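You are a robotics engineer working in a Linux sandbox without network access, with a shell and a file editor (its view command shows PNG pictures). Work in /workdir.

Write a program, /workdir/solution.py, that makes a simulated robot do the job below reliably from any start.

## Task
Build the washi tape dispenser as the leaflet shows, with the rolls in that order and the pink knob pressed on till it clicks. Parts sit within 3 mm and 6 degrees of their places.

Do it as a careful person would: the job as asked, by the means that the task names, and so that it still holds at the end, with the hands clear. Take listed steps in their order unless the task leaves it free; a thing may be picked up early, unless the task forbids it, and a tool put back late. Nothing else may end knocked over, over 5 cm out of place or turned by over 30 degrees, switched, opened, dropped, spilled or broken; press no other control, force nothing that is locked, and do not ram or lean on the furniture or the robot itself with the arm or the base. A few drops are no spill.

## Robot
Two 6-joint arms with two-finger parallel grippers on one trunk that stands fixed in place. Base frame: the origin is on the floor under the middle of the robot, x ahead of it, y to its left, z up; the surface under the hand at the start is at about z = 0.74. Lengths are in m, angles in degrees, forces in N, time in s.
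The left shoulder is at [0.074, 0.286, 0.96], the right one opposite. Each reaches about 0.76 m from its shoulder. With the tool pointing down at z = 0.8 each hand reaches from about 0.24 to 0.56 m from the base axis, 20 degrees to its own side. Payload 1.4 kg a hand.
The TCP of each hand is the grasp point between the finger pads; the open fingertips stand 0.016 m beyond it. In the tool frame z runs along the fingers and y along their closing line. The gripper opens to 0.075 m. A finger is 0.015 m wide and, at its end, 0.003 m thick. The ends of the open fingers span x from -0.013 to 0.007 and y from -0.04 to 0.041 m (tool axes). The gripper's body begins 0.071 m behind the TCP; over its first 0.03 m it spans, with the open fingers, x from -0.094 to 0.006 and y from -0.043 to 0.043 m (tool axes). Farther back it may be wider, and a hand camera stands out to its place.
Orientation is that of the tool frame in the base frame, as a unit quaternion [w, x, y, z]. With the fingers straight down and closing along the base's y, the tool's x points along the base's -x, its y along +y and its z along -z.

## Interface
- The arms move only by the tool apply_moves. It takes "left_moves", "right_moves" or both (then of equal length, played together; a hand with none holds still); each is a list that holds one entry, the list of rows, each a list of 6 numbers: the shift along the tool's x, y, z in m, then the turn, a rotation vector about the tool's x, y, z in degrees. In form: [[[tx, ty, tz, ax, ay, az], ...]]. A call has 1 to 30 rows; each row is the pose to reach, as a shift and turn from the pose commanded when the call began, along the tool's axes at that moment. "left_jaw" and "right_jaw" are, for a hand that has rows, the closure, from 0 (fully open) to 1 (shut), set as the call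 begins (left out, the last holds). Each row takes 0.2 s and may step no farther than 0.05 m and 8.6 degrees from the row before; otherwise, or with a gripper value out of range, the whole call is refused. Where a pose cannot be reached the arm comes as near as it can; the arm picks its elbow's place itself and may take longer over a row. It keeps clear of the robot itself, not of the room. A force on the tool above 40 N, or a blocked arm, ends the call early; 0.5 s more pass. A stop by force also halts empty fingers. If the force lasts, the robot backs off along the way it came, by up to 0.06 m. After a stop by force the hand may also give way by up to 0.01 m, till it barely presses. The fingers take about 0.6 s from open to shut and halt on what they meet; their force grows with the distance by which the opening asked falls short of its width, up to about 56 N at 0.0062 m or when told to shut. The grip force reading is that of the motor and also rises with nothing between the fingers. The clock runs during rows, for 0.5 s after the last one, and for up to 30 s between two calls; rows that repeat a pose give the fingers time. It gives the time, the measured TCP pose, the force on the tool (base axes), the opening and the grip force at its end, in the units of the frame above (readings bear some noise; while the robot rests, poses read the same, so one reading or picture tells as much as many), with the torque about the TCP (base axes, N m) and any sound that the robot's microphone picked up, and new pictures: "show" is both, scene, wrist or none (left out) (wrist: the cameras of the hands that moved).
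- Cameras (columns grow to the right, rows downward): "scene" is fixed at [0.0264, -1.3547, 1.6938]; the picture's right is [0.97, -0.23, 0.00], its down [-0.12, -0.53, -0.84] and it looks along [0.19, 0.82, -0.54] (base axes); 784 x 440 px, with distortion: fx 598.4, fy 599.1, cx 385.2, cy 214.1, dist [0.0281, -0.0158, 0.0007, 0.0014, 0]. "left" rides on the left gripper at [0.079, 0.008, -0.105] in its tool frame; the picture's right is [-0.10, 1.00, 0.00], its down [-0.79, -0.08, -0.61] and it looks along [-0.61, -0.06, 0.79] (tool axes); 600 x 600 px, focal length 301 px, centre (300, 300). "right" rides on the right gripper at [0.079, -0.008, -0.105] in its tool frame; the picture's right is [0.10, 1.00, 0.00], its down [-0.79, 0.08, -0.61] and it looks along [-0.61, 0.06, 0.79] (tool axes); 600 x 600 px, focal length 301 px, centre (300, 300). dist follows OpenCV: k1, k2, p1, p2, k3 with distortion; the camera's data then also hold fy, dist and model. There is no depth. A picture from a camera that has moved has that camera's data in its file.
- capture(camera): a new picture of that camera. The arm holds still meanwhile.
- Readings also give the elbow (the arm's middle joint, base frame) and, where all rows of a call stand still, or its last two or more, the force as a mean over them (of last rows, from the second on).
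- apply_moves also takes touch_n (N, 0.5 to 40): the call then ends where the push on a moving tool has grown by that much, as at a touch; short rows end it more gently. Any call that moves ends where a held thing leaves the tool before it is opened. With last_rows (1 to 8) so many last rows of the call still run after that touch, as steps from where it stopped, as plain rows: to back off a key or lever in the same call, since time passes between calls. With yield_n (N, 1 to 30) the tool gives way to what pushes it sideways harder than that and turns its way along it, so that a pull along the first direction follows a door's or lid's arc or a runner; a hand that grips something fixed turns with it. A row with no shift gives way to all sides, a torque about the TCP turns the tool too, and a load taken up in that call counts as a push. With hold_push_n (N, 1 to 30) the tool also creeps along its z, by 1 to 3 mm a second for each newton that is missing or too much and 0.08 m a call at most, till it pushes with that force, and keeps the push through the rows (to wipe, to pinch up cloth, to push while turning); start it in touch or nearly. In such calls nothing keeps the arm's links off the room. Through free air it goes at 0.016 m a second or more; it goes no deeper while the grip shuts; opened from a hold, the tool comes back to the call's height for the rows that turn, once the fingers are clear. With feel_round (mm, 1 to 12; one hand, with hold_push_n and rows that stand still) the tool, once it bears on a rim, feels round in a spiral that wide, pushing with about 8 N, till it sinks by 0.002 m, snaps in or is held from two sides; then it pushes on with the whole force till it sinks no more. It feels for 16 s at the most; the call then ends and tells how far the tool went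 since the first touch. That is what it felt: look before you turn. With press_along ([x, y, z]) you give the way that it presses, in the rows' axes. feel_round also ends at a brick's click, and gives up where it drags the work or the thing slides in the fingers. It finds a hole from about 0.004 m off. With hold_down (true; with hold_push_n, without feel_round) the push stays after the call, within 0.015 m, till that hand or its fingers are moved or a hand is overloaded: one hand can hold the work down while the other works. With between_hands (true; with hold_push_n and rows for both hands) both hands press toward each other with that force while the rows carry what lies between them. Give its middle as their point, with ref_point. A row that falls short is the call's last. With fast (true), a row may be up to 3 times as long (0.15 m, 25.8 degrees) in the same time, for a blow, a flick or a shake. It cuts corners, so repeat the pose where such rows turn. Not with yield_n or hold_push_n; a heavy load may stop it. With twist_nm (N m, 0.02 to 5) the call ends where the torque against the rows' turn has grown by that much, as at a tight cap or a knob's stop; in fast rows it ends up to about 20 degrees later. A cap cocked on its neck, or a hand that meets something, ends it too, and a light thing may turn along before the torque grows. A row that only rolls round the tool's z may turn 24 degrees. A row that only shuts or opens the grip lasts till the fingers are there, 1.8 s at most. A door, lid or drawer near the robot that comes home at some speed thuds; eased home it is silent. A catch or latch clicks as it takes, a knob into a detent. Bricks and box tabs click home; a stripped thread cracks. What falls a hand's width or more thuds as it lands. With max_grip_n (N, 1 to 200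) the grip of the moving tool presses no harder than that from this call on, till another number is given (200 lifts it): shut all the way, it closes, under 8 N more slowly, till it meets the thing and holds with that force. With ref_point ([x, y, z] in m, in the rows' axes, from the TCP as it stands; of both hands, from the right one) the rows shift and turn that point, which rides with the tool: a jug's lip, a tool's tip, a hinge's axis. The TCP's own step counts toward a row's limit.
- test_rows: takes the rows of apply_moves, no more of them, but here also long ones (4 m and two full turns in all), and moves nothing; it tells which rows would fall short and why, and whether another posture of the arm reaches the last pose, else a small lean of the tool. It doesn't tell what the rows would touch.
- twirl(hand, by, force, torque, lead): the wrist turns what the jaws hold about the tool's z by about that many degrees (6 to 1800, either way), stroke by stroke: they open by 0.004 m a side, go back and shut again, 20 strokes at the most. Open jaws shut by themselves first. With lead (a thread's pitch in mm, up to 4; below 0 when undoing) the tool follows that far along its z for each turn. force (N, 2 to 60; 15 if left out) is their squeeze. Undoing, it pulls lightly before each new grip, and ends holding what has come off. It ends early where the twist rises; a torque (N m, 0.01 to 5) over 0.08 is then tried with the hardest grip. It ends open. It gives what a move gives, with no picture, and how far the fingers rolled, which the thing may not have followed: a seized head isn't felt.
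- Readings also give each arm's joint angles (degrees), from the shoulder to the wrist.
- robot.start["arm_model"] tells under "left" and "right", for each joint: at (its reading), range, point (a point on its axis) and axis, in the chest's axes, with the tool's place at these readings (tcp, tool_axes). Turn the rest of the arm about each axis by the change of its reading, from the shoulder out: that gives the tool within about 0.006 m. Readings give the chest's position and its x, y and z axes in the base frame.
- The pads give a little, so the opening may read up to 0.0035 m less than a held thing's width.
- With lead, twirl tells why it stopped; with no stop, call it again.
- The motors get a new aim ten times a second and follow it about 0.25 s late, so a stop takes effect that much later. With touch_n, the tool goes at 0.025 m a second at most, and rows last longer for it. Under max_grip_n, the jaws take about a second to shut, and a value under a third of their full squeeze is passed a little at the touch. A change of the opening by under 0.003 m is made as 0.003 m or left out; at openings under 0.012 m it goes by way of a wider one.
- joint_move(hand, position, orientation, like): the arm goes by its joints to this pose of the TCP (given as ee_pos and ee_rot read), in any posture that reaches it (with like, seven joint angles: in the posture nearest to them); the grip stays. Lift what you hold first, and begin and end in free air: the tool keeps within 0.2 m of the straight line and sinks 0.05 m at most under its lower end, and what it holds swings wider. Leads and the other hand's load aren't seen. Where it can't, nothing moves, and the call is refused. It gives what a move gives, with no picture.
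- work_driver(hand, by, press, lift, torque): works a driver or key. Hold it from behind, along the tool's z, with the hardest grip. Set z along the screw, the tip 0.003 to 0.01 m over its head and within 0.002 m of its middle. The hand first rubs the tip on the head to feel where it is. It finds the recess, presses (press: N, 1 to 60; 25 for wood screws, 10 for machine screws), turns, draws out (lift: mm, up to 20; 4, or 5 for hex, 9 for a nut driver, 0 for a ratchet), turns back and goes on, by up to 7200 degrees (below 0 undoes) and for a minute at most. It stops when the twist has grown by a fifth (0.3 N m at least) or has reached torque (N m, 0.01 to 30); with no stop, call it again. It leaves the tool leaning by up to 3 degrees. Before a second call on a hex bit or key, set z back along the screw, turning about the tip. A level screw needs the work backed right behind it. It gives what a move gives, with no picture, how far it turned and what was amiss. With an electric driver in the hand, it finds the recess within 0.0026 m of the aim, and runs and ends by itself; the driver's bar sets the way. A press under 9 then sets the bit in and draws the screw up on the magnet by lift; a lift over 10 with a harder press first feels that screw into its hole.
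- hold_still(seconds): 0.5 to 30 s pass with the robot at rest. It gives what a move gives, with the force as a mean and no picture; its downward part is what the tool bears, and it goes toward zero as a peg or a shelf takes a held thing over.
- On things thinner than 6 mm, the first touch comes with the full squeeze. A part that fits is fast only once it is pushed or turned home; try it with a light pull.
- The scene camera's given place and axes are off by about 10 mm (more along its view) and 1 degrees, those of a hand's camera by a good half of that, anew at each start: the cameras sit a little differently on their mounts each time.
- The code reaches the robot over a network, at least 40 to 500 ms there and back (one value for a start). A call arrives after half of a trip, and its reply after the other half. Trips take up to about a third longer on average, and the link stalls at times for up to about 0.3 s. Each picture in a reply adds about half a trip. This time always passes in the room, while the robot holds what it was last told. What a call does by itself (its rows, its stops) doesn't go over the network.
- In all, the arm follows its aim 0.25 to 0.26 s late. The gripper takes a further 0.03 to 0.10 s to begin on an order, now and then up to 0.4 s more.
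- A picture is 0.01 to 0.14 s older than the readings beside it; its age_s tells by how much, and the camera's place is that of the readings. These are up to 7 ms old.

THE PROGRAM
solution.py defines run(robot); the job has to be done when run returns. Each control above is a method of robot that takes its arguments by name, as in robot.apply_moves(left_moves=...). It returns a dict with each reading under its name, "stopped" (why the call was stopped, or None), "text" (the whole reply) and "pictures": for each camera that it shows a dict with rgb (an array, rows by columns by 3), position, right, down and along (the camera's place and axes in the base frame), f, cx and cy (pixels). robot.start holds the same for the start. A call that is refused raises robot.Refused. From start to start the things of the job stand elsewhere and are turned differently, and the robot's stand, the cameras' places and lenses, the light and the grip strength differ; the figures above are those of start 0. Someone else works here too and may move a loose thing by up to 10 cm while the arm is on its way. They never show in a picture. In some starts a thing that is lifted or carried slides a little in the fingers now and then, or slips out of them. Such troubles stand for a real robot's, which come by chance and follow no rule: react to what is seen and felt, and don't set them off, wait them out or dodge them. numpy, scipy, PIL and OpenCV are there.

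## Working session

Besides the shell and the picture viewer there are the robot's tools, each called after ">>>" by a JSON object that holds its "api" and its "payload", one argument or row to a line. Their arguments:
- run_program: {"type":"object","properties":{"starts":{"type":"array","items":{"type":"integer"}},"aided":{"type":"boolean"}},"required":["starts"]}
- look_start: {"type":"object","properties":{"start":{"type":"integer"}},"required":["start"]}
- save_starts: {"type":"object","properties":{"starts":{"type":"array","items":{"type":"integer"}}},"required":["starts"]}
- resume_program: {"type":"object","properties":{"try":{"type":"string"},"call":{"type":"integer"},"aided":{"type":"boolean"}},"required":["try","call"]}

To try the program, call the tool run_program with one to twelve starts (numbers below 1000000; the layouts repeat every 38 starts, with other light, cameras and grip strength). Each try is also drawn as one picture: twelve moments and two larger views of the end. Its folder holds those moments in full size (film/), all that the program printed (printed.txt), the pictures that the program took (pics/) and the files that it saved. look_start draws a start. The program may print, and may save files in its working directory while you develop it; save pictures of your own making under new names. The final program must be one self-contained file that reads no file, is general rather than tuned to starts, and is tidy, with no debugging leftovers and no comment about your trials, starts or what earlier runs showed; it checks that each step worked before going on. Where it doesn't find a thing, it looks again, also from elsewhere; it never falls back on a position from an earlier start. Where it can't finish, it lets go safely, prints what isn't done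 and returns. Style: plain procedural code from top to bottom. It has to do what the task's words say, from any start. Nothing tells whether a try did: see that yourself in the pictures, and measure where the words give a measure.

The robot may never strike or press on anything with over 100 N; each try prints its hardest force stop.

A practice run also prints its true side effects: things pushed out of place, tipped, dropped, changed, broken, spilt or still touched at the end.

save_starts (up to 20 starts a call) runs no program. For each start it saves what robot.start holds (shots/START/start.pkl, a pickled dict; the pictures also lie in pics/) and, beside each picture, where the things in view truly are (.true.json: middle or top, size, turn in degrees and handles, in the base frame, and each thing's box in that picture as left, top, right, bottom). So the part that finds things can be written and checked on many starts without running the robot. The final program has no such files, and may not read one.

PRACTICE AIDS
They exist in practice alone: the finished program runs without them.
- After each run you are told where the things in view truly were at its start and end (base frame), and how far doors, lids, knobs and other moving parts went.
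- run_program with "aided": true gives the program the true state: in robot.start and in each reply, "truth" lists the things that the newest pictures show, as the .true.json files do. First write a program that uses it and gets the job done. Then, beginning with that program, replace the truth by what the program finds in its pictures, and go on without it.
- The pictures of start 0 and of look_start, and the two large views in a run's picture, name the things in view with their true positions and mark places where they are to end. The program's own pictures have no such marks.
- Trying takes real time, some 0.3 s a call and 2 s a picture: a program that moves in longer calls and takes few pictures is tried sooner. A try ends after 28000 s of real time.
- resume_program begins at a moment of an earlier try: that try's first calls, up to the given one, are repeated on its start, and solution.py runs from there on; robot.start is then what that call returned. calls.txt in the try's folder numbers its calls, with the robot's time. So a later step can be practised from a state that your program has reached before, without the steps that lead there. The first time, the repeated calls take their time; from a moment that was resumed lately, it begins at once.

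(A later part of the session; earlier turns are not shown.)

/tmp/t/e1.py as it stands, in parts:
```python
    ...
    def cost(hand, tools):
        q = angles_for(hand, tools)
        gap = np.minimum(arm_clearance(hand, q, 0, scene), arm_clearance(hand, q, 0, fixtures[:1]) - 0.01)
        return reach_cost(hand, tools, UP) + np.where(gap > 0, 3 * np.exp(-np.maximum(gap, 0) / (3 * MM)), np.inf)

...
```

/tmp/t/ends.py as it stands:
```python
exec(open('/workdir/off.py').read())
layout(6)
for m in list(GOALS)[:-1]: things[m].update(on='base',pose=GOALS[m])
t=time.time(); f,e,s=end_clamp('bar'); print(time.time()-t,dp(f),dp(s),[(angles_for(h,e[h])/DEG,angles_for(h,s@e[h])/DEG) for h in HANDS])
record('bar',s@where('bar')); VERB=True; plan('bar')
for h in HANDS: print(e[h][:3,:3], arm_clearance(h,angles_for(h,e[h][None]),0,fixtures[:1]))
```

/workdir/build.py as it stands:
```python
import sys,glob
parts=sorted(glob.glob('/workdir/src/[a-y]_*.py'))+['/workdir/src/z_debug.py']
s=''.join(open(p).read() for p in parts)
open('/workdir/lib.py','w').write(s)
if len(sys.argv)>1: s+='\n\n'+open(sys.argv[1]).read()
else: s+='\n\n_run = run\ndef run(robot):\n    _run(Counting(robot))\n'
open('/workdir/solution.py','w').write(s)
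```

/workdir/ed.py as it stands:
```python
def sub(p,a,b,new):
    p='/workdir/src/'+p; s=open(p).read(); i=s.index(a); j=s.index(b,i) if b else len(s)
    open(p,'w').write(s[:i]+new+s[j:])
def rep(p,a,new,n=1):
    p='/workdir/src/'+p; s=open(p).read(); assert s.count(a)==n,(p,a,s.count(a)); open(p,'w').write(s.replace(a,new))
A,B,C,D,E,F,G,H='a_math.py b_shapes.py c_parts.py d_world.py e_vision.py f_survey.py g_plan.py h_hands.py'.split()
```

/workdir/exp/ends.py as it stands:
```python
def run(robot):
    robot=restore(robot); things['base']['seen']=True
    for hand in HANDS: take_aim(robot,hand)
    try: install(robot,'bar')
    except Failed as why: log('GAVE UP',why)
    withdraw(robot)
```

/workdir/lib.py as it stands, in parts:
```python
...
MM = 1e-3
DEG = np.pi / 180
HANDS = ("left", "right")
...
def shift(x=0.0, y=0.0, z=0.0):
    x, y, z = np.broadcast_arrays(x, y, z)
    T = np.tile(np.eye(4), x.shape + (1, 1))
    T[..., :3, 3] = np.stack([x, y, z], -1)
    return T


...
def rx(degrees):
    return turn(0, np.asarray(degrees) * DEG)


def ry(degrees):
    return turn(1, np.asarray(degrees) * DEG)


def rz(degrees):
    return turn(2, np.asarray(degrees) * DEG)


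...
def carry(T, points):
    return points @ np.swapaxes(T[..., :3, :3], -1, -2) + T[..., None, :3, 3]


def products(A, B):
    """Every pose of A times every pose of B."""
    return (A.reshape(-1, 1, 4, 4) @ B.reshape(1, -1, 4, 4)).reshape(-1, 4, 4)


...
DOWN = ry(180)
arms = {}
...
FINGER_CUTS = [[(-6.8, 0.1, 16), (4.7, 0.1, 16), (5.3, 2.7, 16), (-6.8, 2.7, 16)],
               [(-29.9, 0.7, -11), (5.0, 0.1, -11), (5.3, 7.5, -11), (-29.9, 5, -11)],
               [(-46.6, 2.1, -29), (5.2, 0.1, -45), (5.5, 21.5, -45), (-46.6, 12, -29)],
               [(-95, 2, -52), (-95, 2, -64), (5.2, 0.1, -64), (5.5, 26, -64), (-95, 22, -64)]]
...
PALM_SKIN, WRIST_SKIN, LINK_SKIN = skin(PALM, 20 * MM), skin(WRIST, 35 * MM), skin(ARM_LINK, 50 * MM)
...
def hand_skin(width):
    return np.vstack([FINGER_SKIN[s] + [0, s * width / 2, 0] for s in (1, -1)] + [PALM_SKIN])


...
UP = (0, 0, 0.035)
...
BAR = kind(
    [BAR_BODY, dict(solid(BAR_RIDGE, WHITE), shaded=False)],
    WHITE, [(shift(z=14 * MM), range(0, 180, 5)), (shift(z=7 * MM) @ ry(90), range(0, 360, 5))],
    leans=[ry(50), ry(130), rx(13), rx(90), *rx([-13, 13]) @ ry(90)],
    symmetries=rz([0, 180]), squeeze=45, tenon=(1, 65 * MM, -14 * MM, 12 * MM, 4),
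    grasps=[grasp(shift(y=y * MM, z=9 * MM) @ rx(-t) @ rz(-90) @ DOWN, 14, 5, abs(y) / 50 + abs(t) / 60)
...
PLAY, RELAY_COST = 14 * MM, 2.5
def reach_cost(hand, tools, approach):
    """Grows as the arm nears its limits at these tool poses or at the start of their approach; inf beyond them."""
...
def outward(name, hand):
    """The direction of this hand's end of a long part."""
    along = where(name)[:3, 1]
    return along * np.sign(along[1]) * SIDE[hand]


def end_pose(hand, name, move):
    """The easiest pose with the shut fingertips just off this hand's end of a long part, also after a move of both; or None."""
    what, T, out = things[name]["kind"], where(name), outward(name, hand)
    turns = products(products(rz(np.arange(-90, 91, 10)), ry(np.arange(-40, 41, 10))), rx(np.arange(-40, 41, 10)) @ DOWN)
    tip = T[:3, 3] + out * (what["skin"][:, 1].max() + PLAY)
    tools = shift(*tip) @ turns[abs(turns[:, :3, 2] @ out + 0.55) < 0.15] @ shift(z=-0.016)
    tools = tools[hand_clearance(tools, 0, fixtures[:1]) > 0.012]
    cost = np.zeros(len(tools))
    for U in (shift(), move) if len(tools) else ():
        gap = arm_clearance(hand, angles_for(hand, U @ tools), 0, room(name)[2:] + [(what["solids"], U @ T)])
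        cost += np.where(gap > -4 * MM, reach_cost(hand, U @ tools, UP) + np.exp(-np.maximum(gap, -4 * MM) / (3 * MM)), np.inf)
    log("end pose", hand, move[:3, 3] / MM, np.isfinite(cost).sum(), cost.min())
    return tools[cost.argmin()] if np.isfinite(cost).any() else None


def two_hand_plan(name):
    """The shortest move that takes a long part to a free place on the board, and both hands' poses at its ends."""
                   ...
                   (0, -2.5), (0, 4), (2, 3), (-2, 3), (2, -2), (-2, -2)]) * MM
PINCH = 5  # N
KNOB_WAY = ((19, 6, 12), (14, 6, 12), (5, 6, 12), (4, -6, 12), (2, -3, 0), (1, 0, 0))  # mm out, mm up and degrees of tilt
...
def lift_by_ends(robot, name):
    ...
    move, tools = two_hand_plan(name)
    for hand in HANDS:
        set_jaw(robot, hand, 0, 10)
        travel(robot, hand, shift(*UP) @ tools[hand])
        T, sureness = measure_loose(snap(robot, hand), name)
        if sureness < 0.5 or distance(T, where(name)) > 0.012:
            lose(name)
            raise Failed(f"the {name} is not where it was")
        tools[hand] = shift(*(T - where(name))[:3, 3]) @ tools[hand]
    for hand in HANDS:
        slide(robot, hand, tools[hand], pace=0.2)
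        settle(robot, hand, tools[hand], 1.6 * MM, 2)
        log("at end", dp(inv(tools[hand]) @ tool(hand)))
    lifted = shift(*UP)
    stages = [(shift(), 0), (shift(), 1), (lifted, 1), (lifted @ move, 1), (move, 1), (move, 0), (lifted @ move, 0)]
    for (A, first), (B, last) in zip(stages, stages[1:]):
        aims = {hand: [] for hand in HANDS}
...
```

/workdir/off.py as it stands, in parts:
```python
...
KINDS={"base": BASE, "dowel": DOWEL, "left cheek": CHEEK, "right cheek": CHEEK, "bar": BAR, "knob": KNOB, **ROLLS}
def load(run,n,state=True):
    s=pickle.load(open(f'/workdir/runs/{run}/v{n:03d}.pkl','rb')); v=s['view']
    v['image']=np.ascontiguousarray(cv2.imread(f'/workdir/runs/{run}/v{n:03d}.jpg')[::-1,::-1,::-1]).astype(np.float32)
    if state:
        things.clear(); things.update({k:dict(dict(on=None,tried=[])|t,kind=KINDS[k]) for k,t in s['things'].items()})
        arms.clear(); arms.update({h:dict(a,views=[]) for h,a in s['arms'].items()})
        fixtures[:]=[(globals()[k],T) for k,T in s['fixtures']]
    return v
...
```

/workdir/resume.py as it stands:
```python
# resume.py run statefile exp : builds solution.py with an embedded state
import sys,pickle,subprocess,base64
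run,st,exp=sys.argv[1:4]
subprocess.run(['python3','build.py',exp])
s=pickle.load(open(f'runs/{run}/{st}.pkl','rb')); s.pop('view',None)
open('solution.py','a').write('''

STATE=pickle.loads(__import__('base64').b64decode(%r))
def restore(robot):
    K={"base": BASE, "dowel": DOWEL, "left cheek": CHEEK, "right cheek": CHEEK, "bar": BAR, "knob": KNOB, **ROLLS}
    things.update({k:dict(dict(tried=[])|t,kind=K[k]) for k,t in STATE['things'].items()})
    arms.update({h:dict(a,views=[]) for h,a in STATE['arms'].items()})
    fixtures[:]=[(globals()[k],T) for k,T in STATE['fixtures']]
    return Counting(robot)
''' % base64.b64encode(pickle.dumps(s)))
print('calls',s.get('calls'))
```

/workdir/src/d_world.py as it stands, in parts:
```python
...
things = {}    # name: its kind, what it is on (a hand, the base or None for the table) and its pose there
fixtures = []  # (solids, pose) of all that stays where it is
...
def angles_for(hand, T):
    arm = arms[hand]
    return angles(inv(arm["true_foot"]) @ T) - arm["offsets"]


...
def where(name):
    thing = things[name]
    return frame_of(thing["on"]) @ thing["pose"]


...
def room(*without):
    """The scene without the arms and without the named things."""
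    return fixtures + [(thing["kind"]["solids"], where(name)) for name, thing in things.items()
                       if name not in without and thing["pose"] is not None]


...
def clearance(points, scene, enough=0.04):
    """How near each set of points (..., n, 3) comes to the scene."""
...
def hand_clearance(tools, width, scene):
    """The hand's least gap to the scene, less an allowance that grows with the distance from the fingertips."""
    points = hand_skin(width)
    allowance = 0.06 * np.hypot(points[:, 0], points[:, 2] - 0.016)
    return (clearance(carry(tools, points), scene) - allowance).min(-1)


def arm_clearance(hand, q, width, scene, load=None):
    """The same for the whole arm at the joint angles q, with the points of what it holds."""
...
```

View /workdir/v/m.jpg

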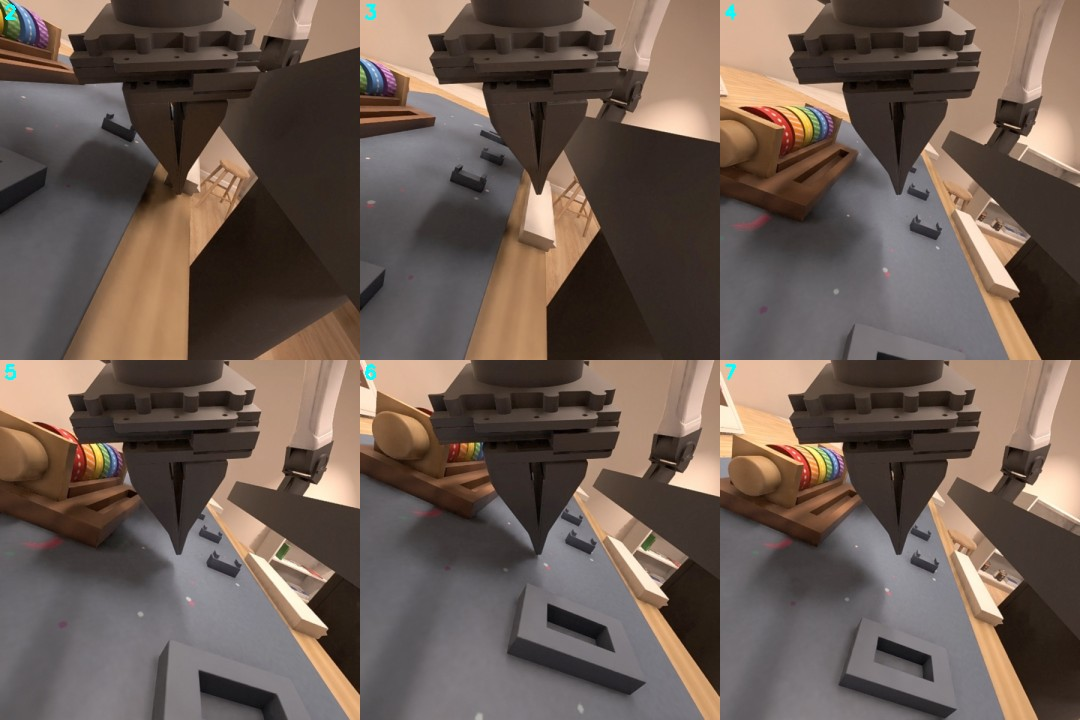

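```bash
cd /workdir; grep -n "carry\|FAILED\|plan bar\|agreed bar . 0.[6-9]" runs/058_start310/log.txt | cut -c1-150 | sed -n 8,60p; cat > t_carry2.py <<'EOF'
exec(open('/workdir/off.py').read())
s=pickle.load(open('runs/055_start310/state342.pkl','rb'))
things.update({k:dict(t,kind=KINDS[k]) for k,t in s['things'].items()}); arms.update({h:dict(a,views=[]) for h,a in s['arms'].items()}); fixtures[:]=[(globals()[k],T) for k,T in s['fixtures']]
what,T=BAR,shift(z=0.002)@where('bar'); m=shift(.12,0,.006)
for hand in HANDS:
    out=outward('bar',hand)
    turns = products(products(rz(np.arange(-120, 121, 10)), ry(np.arange(-60, 61, 10))), rx(np.arange(-50, 51, 10)) @ DOWN)
    low,high=[(carry(turns,np.array(c)*MM)@out).min(1) for c in FINGER_CUTS[:2]]
    turns=turns[high>low+4*MM]
    tip = T[:3, 3] + out * (0.065 + PLAY)
    tools = shift(*tip) @ turns @ shift(z=-0.016)
    r=reach_cost(hand,tools,UP)+reach_cost(hand,m@tools,UP)
    tools,r=tools[np.isfinite(r)],r[np.isfinite(r)]
    p=hand_clearance(tools, 0, fixtures[:1]); tools,r,p=tools[p>0.005],r[p>0.005],p[p>0.005]
    g=[arm_clearance(hand, angles_for(hand, U @ tools), 0, room('bar')[2:] + [(what["solids"], U @ T)]) for U in (shift(),m)]
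    print(hand,len(tools))
    for k in np.argsort(r+np.exp(-np.minimum(*g)/.003)-20*p)[:10]: print(tools[k,:3,0],tools[k,:3,2],round(p[k]*1e3),round(r[k],2),round(g[0][k]*1e3,1),round(g[1][k]*1e3,1), (angles_for(hand,tools[k])/DEG).round())
EOF
python3 t_carry2.py
```

```text
78:[31 903s 77r] agreed bar 1 0.9 [ 183.09    0.21  743.18 -127.72    0.08  125.84]
81:[31 903s 80r] plan bar left 0 inf 5.13 [310. 255. 760.   0.   0.   0.]
90:[40 936s 101r] carry [-3.55 -4.61  1.  ] [-2.29  4.24  1.15] [-1.9  7.6  0.5]
92:[42 941s 106r] carry [  9.07 -21.13   3.21] [ 9.53 22.8   4.38] [ 0.2  0.5 -0.1]
94:[44 946s 110r] carry [  2.15 -27.41   7.79] [ 2.38 27.82  8.54] [-1.1  0.7 -0.1]
96:[46 952s 116r] carry [  4.23 -28.02   9.13] [ 4.83 28.43 10.65] [-1.   0.6  0.6]
98:[48 957s 120r] carry [ 1.41 -2.66  1.94] [-0.12  2.16  1.87] [ 0.5 -0.6  0.1]
100:[50 962s 124r] carry [-2.22 -0.26 -3.25] [-1.37  1.01 -2.26] [-0.1 -0.7 -0.7]
164:[59 983s 146r] agreed bar 1 0.91 [ 187.59    1.32  742.99 -127.51    0.49  125.51]
165:[59 983s 146r] agreed bar 1 0.91 [ 187.59    1.31  742.99 -127.5     0.48  125.5 ]
168:[59 983s 149r] plan bar left 0 inf 5.13 [310. 255. 760.   0.   0.   0.]
177:[68 1016s 173r] carry [-2.71 -3.16  0.8 ] [-2.11  3.27  1.39] [0.6 6.5 2.1]
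179:[70 1021s 179r] carry [  9.56 -25.92   3.81] [10.3  26.15  5.17] [ 0.3  0.  -1.2]
181:[72 1027s 183r] carry [  2.41 -28.45   6.68] [ 3.87 28.81  8.14] [-0.5  1.3  0.1]
183:[74 1032s 187r] carry [  5.8  -29.99   8.74] [ 5.82 29.45  9.66] [ 0.7 -0.4  0.2]
185:[76 1037s 192r] carry [-0.31 -2.32  0.18] [-1.44  1.89  0.92] [-0.6 -0.3 -0.5]
187:[78 1042s 196r] carry [-2.36 -0.89 -2.46] [-2.69  1.15 -2.39] [-0.5 -0.4 -0.4]
260:[87 1063s 217r] agreed bar 1 0.99 [ 185.8     0.89  744.09  128.21   -0.45 -125.8 ]
263:[87 1063s 217r] agreed bar 1 0.62 [179.72  -8.24 732.19  -0.59  75.3   -0.32]
265:[87 1063s 220r] plan bar left 0 inf 5.13 [310. 255. 760.   0.   0.   0.]
274:[96 1096s 243r] carry [-2.51 -4.95  1.79] [-2.17  5.06  1.49] [-0.7  5.   0.4]
276:[98 1102s 247r] carry [ 10.08 -24.91   4.84] [ 9.56 25.44  4.1 ] [-1.1  0.3 -0.7]
278:[100 1107s 252r] carry [  2.87 -29.19   7.72] [ 2.22 28.98  7.74] [-2.   0.3 -0.9]
280:[102 1112s 256r] carry [  5.54 -29.5    9.6 ] [ 5.67 30.41  9.69] [-0.1  0.5  0.5]
282:[104 1118s 261r] carry [ 0.36 -2.87  0.64] [1.   2.84 1.73] [ 1.3 -0.1 -0.7]
284:[106 1123s 265r] carry [-2.66 -0.66 -2.77] [-2.76  0.51 -3.06] [ 0.4  0.7 -1.3]
347:[115 1145s 286r] agreed bar 1 0.97 [ 188.14   -0.7   744.13  128.11   -0.14 -125.89]
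348:[115 1145s 286r] agreed bar 1 0.97 [ 188.14   -0.71  744.13  128.11   -0.14 -125.9 ]
349:[115 1145s 286r] agreed bar 1 0.97 [ 188.14   -0.71  744.12  128.1    -0.15 -125.9 ]
351:[115 1145s 290r] plan bar left 0 inf 5.13 [310. 255. 760.   0.   0.   0.]
360:[125 1180s 307r] carry [-3.7  -4.82  1.67] [-1.39  5.14  0.37] [-0.1  6.1  0.7]
362:[127 1186s 310r] carry [  9.77 -25.61   5.39] [ 9.35 25.43  4.77] [-0.9  0.3 -0.8]
364:[129 1191s 313r] carry [  2.82 -29.42   8.14] [ 3.11 29.11  7.33] [-1.   0.6 -0.2]
366:[131 1196s 316r] carry [  5.84 -29.07   9.42] [ 5.27 29.44  9.24] [-0.8  0.4  0.8]
368:[133 1202s 319r] carry [-0.89 -1.58  0.5 ] [-1.11  2.49  0.2 ] [ 0.6  0.1 -0.3]
370:[135 1207s 322r] carry [-2.64 -0.15 -2.05] [-1.67  0.96 -1.9 ] [ 0.7  0.  -0.2]
468:[144 1228s 339r] agreed bar 1 0.64 [191.82  -2.08 744.19   0.57  90.67   0.94]
469:[144 1228s 339r] agreed bar 1 0.67 [186.03  -0.7  733.61 -17.18  74.07  -7.74]
471:[144 1228s 342r] plan bar left 0 inf 5.13 [310. 255. 760.   0.   0.   0.]
480:[153 1262s 358r] carry [-3.45 -2.21  1.01] [-1.75  4.9   2.32] [-2.1  6.4 -0.2]
482:[155 1267s 361r] carry [-4.14 -2.55 -2.12] [-2.68  4.72 -0.69] [-0.6  5.  -1.7]
484:[157 1272s 365r] carry [-7.19 -4.04  1.8 ] [-4.26  4.91  1.32] [-2.6  6.3 -0.5]
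486:[159 1278s 369r] carry [-5.02 -4.35  2.98] [-1.8   4.48  3.75] [0.3 6.3 0.2]
488:[161 1283s 373r] carry [-0.42  0.34 -1.16] [0.94 0.09 1.04] [ 2.2 -2.1 -2.2]
490:[163 1288s 377r] carry [-2.08  1.35 -3.52] [-1.58 -1.43 -2.97] [-0.5 -0.6 -0.6]
509:[172 1308s 390r] agreed bar 0 0.97 [ 311.65    0.07  749.85  123.96   -1.32 -128.93]
511:[172 1308s 393r] plan bar left 66 2.74 6.69 [ 400.   -330.    811.     84.92  -35.18  -35.18]
524:[187 1346s 442r] plan bar right 20 1.46 1.53 None
left 165
[-0.32 -0.88  0.34] [-0.43 -0.19 -0.88] 20 0.51 5.1 7.3 [-32.  33. 131.  33. -24.  94.]
[-0.47 -0.81  0.34] [-0.32 -0.2  -0.93] 6 0.35 7.9 7.7 [-34.  28. 136.  24. -22.  89.]
[-0.16 -0.93  0.34] [-0.39 -0.26 -0.88] 15 0.96 8.1 7.3 [-31.  29. 137.  26. -27. 103.]
[-0.3  -0.81  0.5 ] [-0.33 -0.4  -0.85] 10 0.42 1.2 6.1 [-27.  30. 143.  14. -32.  92.]
[-0.15 -0.85  0.5 ] [-0.42 -0.4  -0.81] 18 0.54 0.7 4.1 [-26.  33. 139.  21. -35.  95.]
[-0.   -0.94  0.34] [-0.5  -0.3  -0.81] 24 1.3 4.8 6.9 [-28.  35. 133.  32. -31. 106.]
[-0.81 -0.3   0.5 ] [-0.47 -0.17 -0.87] 5 0.38 -0.6 2.3 [-34.  40. 120.  39. -25.  49.]
[-0.   -0.87  0.5 ] [-0.34 -0.47 -0.81] 9 1.32 0.7 3.3 [-25.  30. 147.  10. -36. 106.]
[-0.   -0.98  0.17] [-0.64 -0.13 -0.75] 27 2.33 2.6 7.6 [-31.  43. 120.  50. -28. 108.]
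[-0.   -0.98  0.17] [-0.5  -0.15 -0.85] 24 3.3 8.3 8.0 [-33.  33. 130.  38. -25. 114.]
right 128
[-0.43  0.75  0.5 ] [-0.4   0.34 -0.85] 12 0.36 -0.9 3.4 [ 32.  32. 137.  20.  31. -88.]
[-0.16  0.93  0.34] [-0.39  0.26 -0.88] 12 1.89 5.1 7.6 [  35.   29.  138.   23.   26. -110.]
[-0.3   0.81  0.5 ] [-0.48  0.32 -0.81] 21 0.47 -3.8 6.1 [ 30.  36. 132.  27.  32. -92.]
[-0.3   0.81  0.5 ] [-0.33  0.4  -0.85] 6 0.62 -3.4 7.0 [ 31.  29. 144.  10.  32. -98.]
[-0.15  0.85  0.5 ] [-0.42  0.4  -0.81] 14 0.86 -6.4 6.6 [  29.   33.  140.   17.   35. -102.]
[-0.    0.94  0.34] [-0.5   0.3  -0.81] 21 2.66 -7.2 7.2 [  32.   34.  134.   28.   32. -113.]
[-0.    0.94  0.34] [-0.64  0.26 -0.72] 26 1.42 -7.9 -3.2 [  30.   43.  123.   42.   34. -105.]
[0.16 0.93 0.34] [-0.59  0.37 -0.72] 16 3.12 -7.9 0.2 [  28.   40.  131.   33.   38. -113.]
[0.17 0.97 0.17] [-0.74  0.24 -0.63] 25 4.18 -8.2 -7.7 [  29.   48.  118.   52.   35. -113.]
[-0.49  0.59  0.64] [-0.41  0.49 -0.77] 13 0.33 -9.2 -4.8 [ 27.  37. 137.  15.  39. -75.]
```

```bash
cd /workdir; python3 - <<'EOF'
exec(open('/workdir/ed.py').read())
sub(G,'''    turns = products(products(rz(np.arange(-90, 91, 10))''','''    cost = np.zeros''','''    turns = products(products(rz(np.arange(-120, 121, 10)), ry(np.arange(-40, 41, 5))), rx(np.arange(-40, 41, 5)) @ DOWN)
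    tips, flanks = [(carry(turns, np.array(cut) * MM) @ out).min(1) for cut in FINGER_CUTS[:2]]
    tools = shift(*T[:3, 3] + out * (what["skin"][:, 1].max() + PLAY)) @ turns[flanks > tips + 4 * MM] @ shift(z=-0.016)
    own_side = ((carry(tools, PALM_SKIN) - T[:3, 3]) @ out).min(1) > 0.035
    tools = tools[own_side & np.isfinite(reach_cost(hand, tools, UP)) & (hand_clearance(tools, 0, fixtures[:1]) > 0.012)]
''')
rep(G,'''cost.min())
    return tools[cost.argmin()] if''','''cost.min(), tools[cost.argmin(), :3, 0], tools[cost.argmin(), :3, 2])
    return tools[cost.argmin()] if''')
EOF
python3 build.py; python3 - <<'EOF'
exec(open('/workdir/off.py').read())
s=pickle.load(open('/workdir/runs/055_start310/state342.pkl','rb'))
things.update({k:dict(t,kind=KINDS[k]) for k,t in s['things'].items()}); arms.update({h:dict(a,views=[]) for h,a in s['arms'].items()}); fixtures[:]=[(globals()[k],T) for k,T in s['fixtures']]
VERB=True
t=time.time(); two_hand_plan('bar'); print(time.time()-t)
EOF
python3 resume.py 055_start310 state342 exp/ends.py
```

```text
end pose left [120.   0.   6.] 2 1.96 [-0.   -0.91  0.42] [-0.42 -0.38 -0.82]
end pose right [120.   0.   6.] 1 3.83 [-0.3   0.81  0.5 ] [-0.41  0.37 -0.84]
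0.45424675941467285
calls None
```

```bash
cd /workdir; python3 - <<'EOF'
exec(open('/workdir/ed.py').read())
rep(G,'.min(1) > 0.035','.min(1) > 0.028')
rep(G,'fixtures[:1]) > 0.012)]','fixtures[:1]) > 0.008)]')
rep(H,'PINCH = 5','PINCH = 4')
EOF
python3 resume.py 055_start310 state342 exp/ends.py
```

```text
calls None
```

>>> {"api": "resume_program", "payload": {
  "try": "055_start310",
  "call": 342
}}

```text
start 310: the program ran to its end; ended at 1239 s after 147 calls; force stops 0; side effects: none; picture: runs/059_start310/film.png
truly, at the start (base frame, m): dispenser cheek middle [0.29, 0.15, 0.773], turned -90.0 degrees; dispenser cheek middle [0.29, -0.19, 0.773], turned -90.0 degrees; patterned roll middle [0.463, -0.35, 0.753], turned -159.0 degrees; patterned roll middle [0.496, 0.136, 0.753], turned -124.0 degrees; patterned roll middle [0.354, -0.262, 0.753], turned -111.0 degrees; patterned roll middle [0.502, 0.322, 0.753], turned -45.0 degrees; patterned roll middle [0.523, -0.154, 0.753], turned -111.0 degrees; patterned roll middle [0.241, 0.214, 0.753], turned -170.0 degrees; dowel middle [0.263, -0.019, 0.767], turned 0.0 degrees; tear bar middle [0.192, 0.006, 0.747], turned -91.0 degrees; end knob middle [0.235, -0.181, 0.755], turned -90.0 degrees; taping board middle [0.38, -0.02, 0.751], turned -90.0 degrees; dispenser base middle [0.426, -0.02, 0.76], turned -90.0 degrees
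truly, at the end (base frame, m): dispenser cheek middle [0.44, 0.053, 0.777], turned -90.0 degrees; dispenser cheek middle [0.44, -0.093, 0.777], turned -90.0 degrees; patterned roll middle [0.44, 0.032, 0.784], turned -1.0 degrees; patterned roll middle [0.44, 0.011, 0.784], turned -1.0 degrees; patterned roll middle [0.441, -0.01, 0.784], turned -2.0 degrees; patterned roll middle [0.441, -0.03, 0.784], turned 0.0 degrees; patterned roll middle [0.441, -0.051, 0.784], turned -180.0 degrees; patterned roll middle [0.44, -0.072, 0.784], turned 0.0 degrees; dowel middle [0.439, -0.017, 0.783], turned 0.0 degrees; tear bar middle [0.393, -0.02, 0.766], turned -90.0 degrees; end knob middle [0.439, -0.108, 0.783], turned 0.0 degrees
```

```bash
cd /workdir; grep "carry\|FAILED\|plan bar\|agreed bar . 0.[6-9]\|end pose\|TEXT\|at end" runs/059_start310/log.txt | cut -c1-190 | head -40; python3 show.py 059_start310 3 0.6 0r 1r 2r 3r 4r 5r
```

```text
[2 0s 6r] plan bar left 0 inf 5.13 [310. 255. 760.   0.   0.   0.]
[2 0s 6r] end pose left [120.   0.   6.] 11 1.27 [-0.15 -0.85  0.5 ] [-0.34 -0.43 -0.84]
[2 0s 6r] end pose right [120.   0.   6.] 4 2.51 [-0.43  0.75  0.5 ] [-0.4   0.34 -0.85]
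[9 849s 29r] at end [ 0.46  1.29  0.62  0.05  0.15 -0.19]
[12 853s 32r] at end [-0.4  -0.22  0.32  0.14 -0.06  0.19]
[13 857s 36r] carry [ 0.84 -8.79  1.84] [-0.44  8.51  1.81] [ 0.8  4.1 -0.9]
[15 863s 43r] carry [  5.57 -15.91   3.38] [ 7.34 18.18  2.97] [ 1.1  0.2 -0.7]
[17 868s 48r] carry [  1.14 -20.32   7.28] [ 1.74 22.65  7.63] [-1.2  0.8  0.3]
[19 873s 53r] carry [  2.2  -20.54   8.37] [ 3.48 23.    9.22] [-0.6  0.4  0.2]
[21 879s 58r] carry [ 1.31 -1.69  2.  ] [0.33 2.85 1.34] [ 0.3 -1.1 -0.2]
[23 884s 62r] carry [-2.   -0.55 -2.18] [-2.62  0.74 -2.01] [ 0.5  0.1 -0.7]
[32 906s 88r] agreed bar 1 0.96 [ 187.3     0.51  743.6  -124.08    2.54  124.23]
[32 906s 88r] agreed bar 1 0.96 [ 187.3     0.5   743.58 -124.09    2.55  124.24]
[32 906s 91r] plan bar left 0 inf 5.13 [310. 255. 760.   0.   0.   0.]
[32 906s 92r] end pose left [130.   0.   6.] 23 0.8 [-0.31 -0.85  0.42] [-0.31 -0.33 -0.89]
[32 906s 92r] end pose right [130.   0.   6.] 0 inf [0.16 0.89 0.42] [-0.58  0.43 -0.69]
[32 906s 92r] end pose left [130. -20.   6.] 23 0.83 [-0.31 -0.85  0.42] [-0.31 -0.33 -0.89]
[32 906s 93r] end pose right [130. -20.   6.] 0 inf [0.16 0.89 0.42] [-0.58  0.43 -0.69]
[32 906s 93r] end pose left [130.  20.   6.] 25 0.78 [-0.31 -0.85  0.42] [-0.31 -0.33 -0.89]
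[32 906s 93r] end pose right [130.  20.   6.] 0 inf [0.16 0.89 0.42] [-0.58  0.43 -0.69]
[32 906s 93r] end pose left [130. -40.   6.] 21 0.86 [-0.31 -0.85  0.42] [-0.31 -0.33 -0.89]
[32 906s 93r] end pose right [130. -40.   6.] 0 inf [0.16 0.89 0.42] [-0.58  0.43 -0.69]
[32 906s 94r] end pose left [130.  40.   6.] 26 0.77 [-0.31 -0.85  0.42] [-0.31 -0.33 -0.89]
[32 906s 94r] end pose right [130.  40.   6.] 0 inf [0.16 0.89 0.42] [-0.58  0.43 -0.69]
[32 906s 94r] end pose left [140.   0.   6.] 23 0.8 [-0.31 -0.85  0.42] [-0.31 -0.33 -0.89]
[32 906s 94r] end pose right [140.   0.   6.] 0 inf [0.16 0.89 0.42] [-0.58  0.43 -0.69]
[32 906s 95r] end pose left [140. -20.   6.] 23 0.82 [-0.31 -0.85  0.42] [-0.31 -0.33 -0.89]
[32 906s 95r] end pose right [140. -20.   6.] 0 inf [0.16 0.89 0.42] [-0.58  0.43 -0.69]
[32 906s 95r] end pose left [140.  20.   6.] 25 0.78 [-0.31 -0.85  0.42] [-0.31 -0.33 -0.89]
[32 906s 95r] end pose right [140.  20.   6.] 0 inf [0.16 0.89 0.42] [-0.58  0.43 -0.69]
[32 906s 95r] end pose left [130. -60.   6.] 19 0.93 [-0.31 -0.85  0.42] [-0.31 -0.33 -0.89]
[32 906s 95r] end pose right [130. -60.   6.] 0 inf [0.16 0.89 0.42] [-0.58  0.43 -0.69]
[32 906s 96r] end pose left [140. -40.   6.] 18 0.86 [-0.31 -0.85  0.42] [-0.31 -0.33 -0.89]
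[32 906s 96r] end pose right [140. -40.   6.] 0 inf [0.16 0.89 0.42] [-0.58  0.43 -0.69]
[32 906s 96r] end pose left [140.  40.   6.] 26 0.77 [-0.31 -0.85  0.42] [-0.31 -0.33 -0.89]
[32 906s 96r] end pose right [140.  40.   6.] 0 inf [0.16 0.89 0.42] [-0.58  0.43 -0.69]
[32 906s 97r] end pose left [150.   0.   6.] 23 0.8 [-0.31 -0.85  0.42] [-0.31 -0.33 -0.89]
[32 906s 97r] end pose right [150.   0.   6.] 0 inf [0.16 0.89 0.42] [-0.58  0.43 -0.69]
[32 906s 97r] end pose left [150. -20.   6.] 22 0.82 [-0.31 -0.85  0.42] [-0.31 -0.33 -0.89]
[32 906s 97r] end pose right [150. -20.   6.] 0 inf [0.16 0.89 0.42] [-0.58  0.43 -0.69]
```

View /workdir/v/m.jpg

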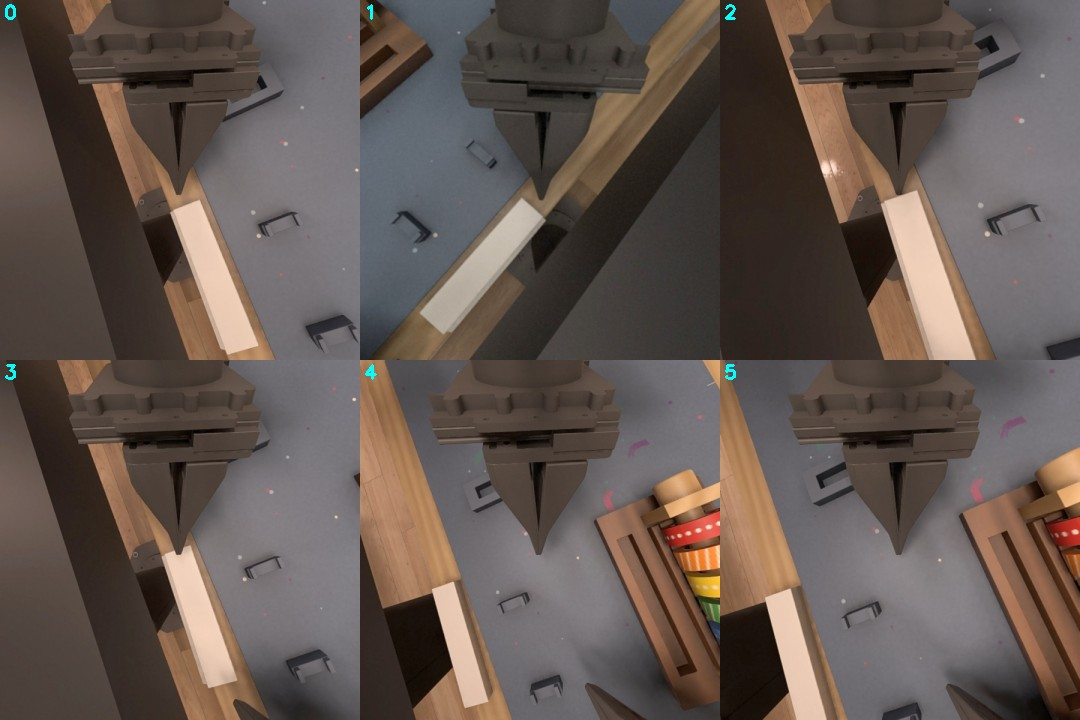

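```bash
cd /workdir; grep "carry" runs/059_start310/log.txt | cut -c1-190 | tail -n +7 | head -20; python3 - <<'EOF'
exec(open('/workdir/off.py').read())
s=pickle.load(open('/workdir/runs/055_start310/state342.pkl','rb'))
things.update({k:dict(t,kind=KINDS[k]) for k,t in s['things'].items()}); arms.update({h:dict(a,views=[]) for h,a in s['arms'].items()}); fixtures[:]=[(globals()[k],T) for k,T in s['fixtures']]
m,tools=two_hand_plan('bar')
for h,T in tools.items():
    P=hand_skin(0); W=carry(T,P)
    for it in room('bar'):
        g=clearance(W,[it]); 
        if g.min()<0.015: print(h,[k for k,v in globals().items() if v is it[0]],it[1][:3,3]/MM,g.min()/MM,P[g.argmin()]/MM,W[g.argmin()]/MM)
EOF
```

```text
[50 971s 150r] carry [-0.11 -9.31  2.24] [-0.37  8.01  2.09] [0.7 4.3 0.5]
[52 976s 155r] carry [  3.6  -15.43   3.49] [ 8.49 18.36  2.7 ] [-0.6 -0.2  0.2]
[54 981s 159r] carry [ -0.92 -20.5    8.42] [ 3.72 22.8   6.78] [-2.5  0.2  0.6]
[56 986s 163r] carry [  0.35 -20.59   8.91] [ 4.45 22.27  9.04] [-1.5  0.3 -0.8]
[58 992s 166r] carry [-0.23 -3.03  1.02] [0.76 2.44 1.06] [ 0.8  0.  -0.1]
[60 997s 170r] carry [-2.3  -1.04 -2.34] [-1.48  1.2  -1.78] [-0.3 -0.1 -0.9]
[90 1092s 240r] carry [-1.36 -9.2   2.75] [-0.56  7.14  1.52] [-0.1  4.1  0.6]
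[92 1097s 246r] carry [-2.37 -8.59 -0.89] [-0.37  8.14 -0.48] [ 0.9  3.5 -1.3]
[94 1103s 252r] carry [-0.85 -9.36  0.3 ] [-3.86  8.97  2.  ] [-0.6  3.6  0. ]
[96 1108s 257r] carry [ 1.36 -9.67  2.49] [-2.62  8.63  2.87] [-0.7  2.9  0.7]
[98 1113s 267r] carry [ 0.43 -1.58  1.32] [-0.47  1.98 -0.46] [-1.2 -0.1  0.5]
[100 1118s 273r] carry [-2.13 -1.21 -2.47] [-2.21  0.75 -2.15] [ 1.7 -0.7 -1.6]
left ['PLATFORM'] [  0.    0.  959.9] 14.850265194531891 [  9.  46. -63.] [172.85 122.51 825.82]
left ['TABLE'] [600.   0. 746.] 4.918479948898482 [-6.8 -2.7 16. ] [193.7   87.58 740.92]
left ['BOARD'] [421.7  -24.94 746.  ] 7.995851044890395 [-22.97  -4.31  -2.9 ] [204.03 109.04 748.28]
left ['CHEEK_HOLDER'] [285.71 146.68 779.39] 11.909217343649503 [-63.8 -46.  -63. ] [269.25 157.44 768.8 ]
right ['TABLE'] [600.   0. 746.] 5.373899439128462 [-6.8  2.7 16. ] [191.72 -78.95 741.37]
right ['BOARD'] [421.7  -24.94 746.  ] 7.022469806307802 [-18.35   3.85   2.5 ] [203.01 -91.54 746.94]
right ['CHEEK_HOLDER'] [ 282.01 -194.6   779.69] 5.408302256409127 [-95. -12. -58.] [ 247.36 -178.57  762.6 ]
```

```bash
cd /workdir; python3 - <<'EOF'
exec(open('/workdir/ed.py').read())
rep(G,'np.where(gap > -4 * MM, reach_cost(hand, U @ tools, UP) + np.exp(-np.maximum(gap, -4 * MM) / (3 * MM)), np.inf)','np.where(gap > -7 * MM, reach_cost(hand, U @ tools, UP) + np.exp(-np.maximum(gap, -7 * MM) / (3 * MM)), np.inf)')
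rep(H,'tools[hand] = shift(*(T - where(name))[:3, 3]) @ tools[hand]','tools[hand] = shift(*(T - where(name))[:3, 3] - [0, 0, 4 * MM]) @ tools[hand]')
EOF
python3 resume.py 055_start310 state342 exp/ends.py
```

```text
calls None
```

>>> {"api": "resume_program", "payload": {
  "try": "055_start310",
  "call": 342
}}

```text
start 310: the program ran to its end; ended at 1249 s after 153 calls; force stops 0; side effects: none; picture: runs/060_start310/film.png
truly, at the start (base frame, m): dispenser cheek middle [0.29, 0.15, 0.773], turned -90.0 degrees; dispenser cheek middle [0.29, -0.19, 0.773], turned -90.0 degrees; patterned roll middle [0.463, -0.35, 0.753], turned -159.0 degrees; patterned roll middle [0.496, 0.136, 0.753], turned -124.0 degrees; patterned roll middle [0.354, -0.262, 0.753], turned -111.0 degrees; patterned roll middle [0.502, 0.322, 0.753], turned -45.0 degrees; patterned roll middle [0.523, -0.154, 0.753], turned -111.0 degrees; patterned roll middle [0.241, 0.214, 0.753], turned -170.0 degrees; dowel middle [0.263, -0.019, 0.767], turned 0.0 degrees; tear bar middle [0.192, 0.006, 0.747], turned -91.0 degrees; end knob middle [0.235, -0.181, 0.755], turned -90.0 degrees; taping board middle [0.38, -0.02, 0.751], turned -90.0 degrees; dispenser base middle [0.426, -0.02, 0.76], turned -90.0 degrees
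truly, at the end (base frame, m): dispenser cheek middle [0.444, 0.053, 0.784], turned -90.0 degrees; dispenser cheek middle [0.441, -0.092, 0.777], turned -90.0 degrees; patterned roll middle [0.441, 0.032, 0.785], turned -6.0 degrees; patterned roll middle [0.441, 0.013, 0.784], turned 0.0 degrees; patterned roll middle [0.439, -0.009, 0.784], turned 0.0 degrees; patterned roll middle [0.441, -0.03, 0.785], turned 0.0 degrees; patterned roll middle [0.44, -0.051, 0.785], turned -180.0 degrees; patterned roll middle [0.441, -0.071, 0.785], turned 0.0 degrees; dowel middle [0.443, -0.016, 0.787], turned 2.0 degrees; tear bar middle [0.393, -0.019, 0.766], turned -90.0 degrees; end knob middle [0.441, -0.107, 0.783], turned -6.0 degrees
```

```bash
cd /workdir; grep "carry\|FAILED\|plan bar\|agreed bar . 0.[6-9]\|TEXT\|at end" runs/060_start310/log.txt | cut -c1-190 | head -40; python3 show.py 060_start310 3 0.6 0r 1r 2r 3r 4r 5r
```

```text
[2 0s 5r] plan bar left 0 inf 5.13 [310. 255. 760.   0.   0.   0.]
[11 851s 30r] at end [ 2.49  2.07 -2.44 -0.94  0.75 -0.37]
[14 856s 34r] at end [ 1.47 -1.85 -1.03  0.52  0.51  0.32]
[15 860s 39r] carry [-1.31 -9.85  4.37] [-0.9   7.28  2.66] [-0.6  5.   1.7]
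[17 866s 46r] carry [  3.82 -13.62   3.28] [ 4.06 15.46  2.22] [-0.6 -0.5  0.2]
[19 871s 51r] carry [  0.7  -19.85   7.15] [ 2.3  22.59  7.97] [-1.4 -0.5  0.7]
[21 876s 56r] carry [  1.56 -19.49   7.85] [ 3.7  22.88  8.21] [-2.3  0.1  1.4]
[23 881s 62r] carry [ 1.43 -6.08  3.78] [0.43 3.63 2.16] [ 1.4 -0.7  0.6]
[25 887s 69r] carry [-2.4  -1.11 -2.13] [-2.4   1.8  -2.26] [ 0.3  0.  -0.8]
[34 909s 94r] agreed bar 1 0.97 [ 186.05    1.1   744.23 -124.56    2.08  124.32]
[34 909s 94r] agreed bar 1 0.97 [ 186.05    1.11  744.22 -124.56    2.1   124.33]
[34 909s 94r] agreed bar 1 0.64 [178.71  -6.69 730.63   2.36  90.19  -2.84]
[34 909s 97r] plan bar left 0 inf 5.13 [310. 255. 760.   0.   0.   0.]
[34 909s 105r] FAILED the bar is out of reach
[43 945s 129r] agreed bar 0 0.81 [ 186.07    3.    739.54 -125.36    5.72  128.8 ]
[43 945s 132r] plan bar left 0 inf 5.13 [310. 255. 760.   0.   0.   0.]
[53 974s 151r] at end [ 5.36  4.99 -9.27 -1.49  2.24 -1.11]
[54 976s 152r] at end [ 0.3  -0.92 -0.1   0.07 -0.07  0.02]
[55 980s 154r] carry [ -3.17 -13.05  12.46] [-3.94  4.77  2.7 ] [-0.1  6.4  7.1]
[57 985s 160r] carry [  4.86 -16.72   4.54] [ 8.18 17.32  1.99] [ 0.   1.  -0.8]
[59 990s 164r] carry [ -0.52 -21.49   8.85] [ 2.53 22.39  6.5 ] [-1.6  0.1 -0.1]
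[61 996s 169r] carry [  0.53 -20.97  12.04] [ 3.78 22.43  7.85] [-0.9  0.7  1.7]
[63 1001s 175r] carry [  3.05 -12.06  11.2 ] [-0.16  2.6   0.53] [ 0.  -2.3  2.6]
[65 1006s 180r] carry [-2.01 -1.15 -1.59] [-1.92  0.68 -1.95] [-0.2 -0.7 -1.7]
[74 1030s 198r] agreed bar 1 0.99 [ 183.89    1.08  743.78 -123.08    6.14  122.89]
[74 1030s 198r] agreed bar 1 0.96 [ 184.02    2.6   743.98 -125.46    7.87  122.83]
[74 1030s 201r] plan bar left 0 inf 5.13 [310. 255. 760.   0.   0.   0.]
[74 1030s 208r] FAILED the bar is out of reach
[83 1063s 236r] agreed bar 0 0.96 [ 182.01    4.73  745.68 -122.65    5.94  124.25]
[83 1063s 239r] plan bar left 0 inf 5.13 [310. 255. 760.   0.   0.   0.]
[90 1092s 268r] at end [ 0.39  1.05 -1.12 -0.    0.12  0.17]
[93 1097s 274r] at end [ 6.66 -0.8  -8.56  0.4   0.34  0.35]
[94 1101s 281r] carry [  1.99 -11.29   3.32] [ 3.47  5.39 11.28] [1.1 3.1 0.5]
[96 1106s 291r] carry [-3.68 -7.6  -0.8 ] [ 2.74  8.33 -1.63] [ 0.6  3.5 -0.2]
[98 1112s 299r] carry [-2.59 -9.52  0.11] [-3.04  8.81  1.79] [-2.1  4.4  0.1]
[101 1118s 311r] carry [  0.71 -21.13  14.17] [ 7.44 15.42 30.95] [-0.5  1.9  3.3]
[103 1123s 324r] carry [ 2.12 -7.58  8.41] [ 5.62  9.64 16.07] [-1.9 -0.2  2.8]
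[105 1129s 333r] carry [-2.77 -1.03 -3.06] [-1.14  1.84 -2.26] [-0.1  0.5 -0.4]
[114 1152s 355r] agreed bar 0 0.99 [ 322.48    1.03  750.91 -116.45   16.82  122.31]
[114 1152s 358r] plan bar left 66 1.8 6.69 [ 400.   -330.    811.     84.92  -35.18  -35.18]
```

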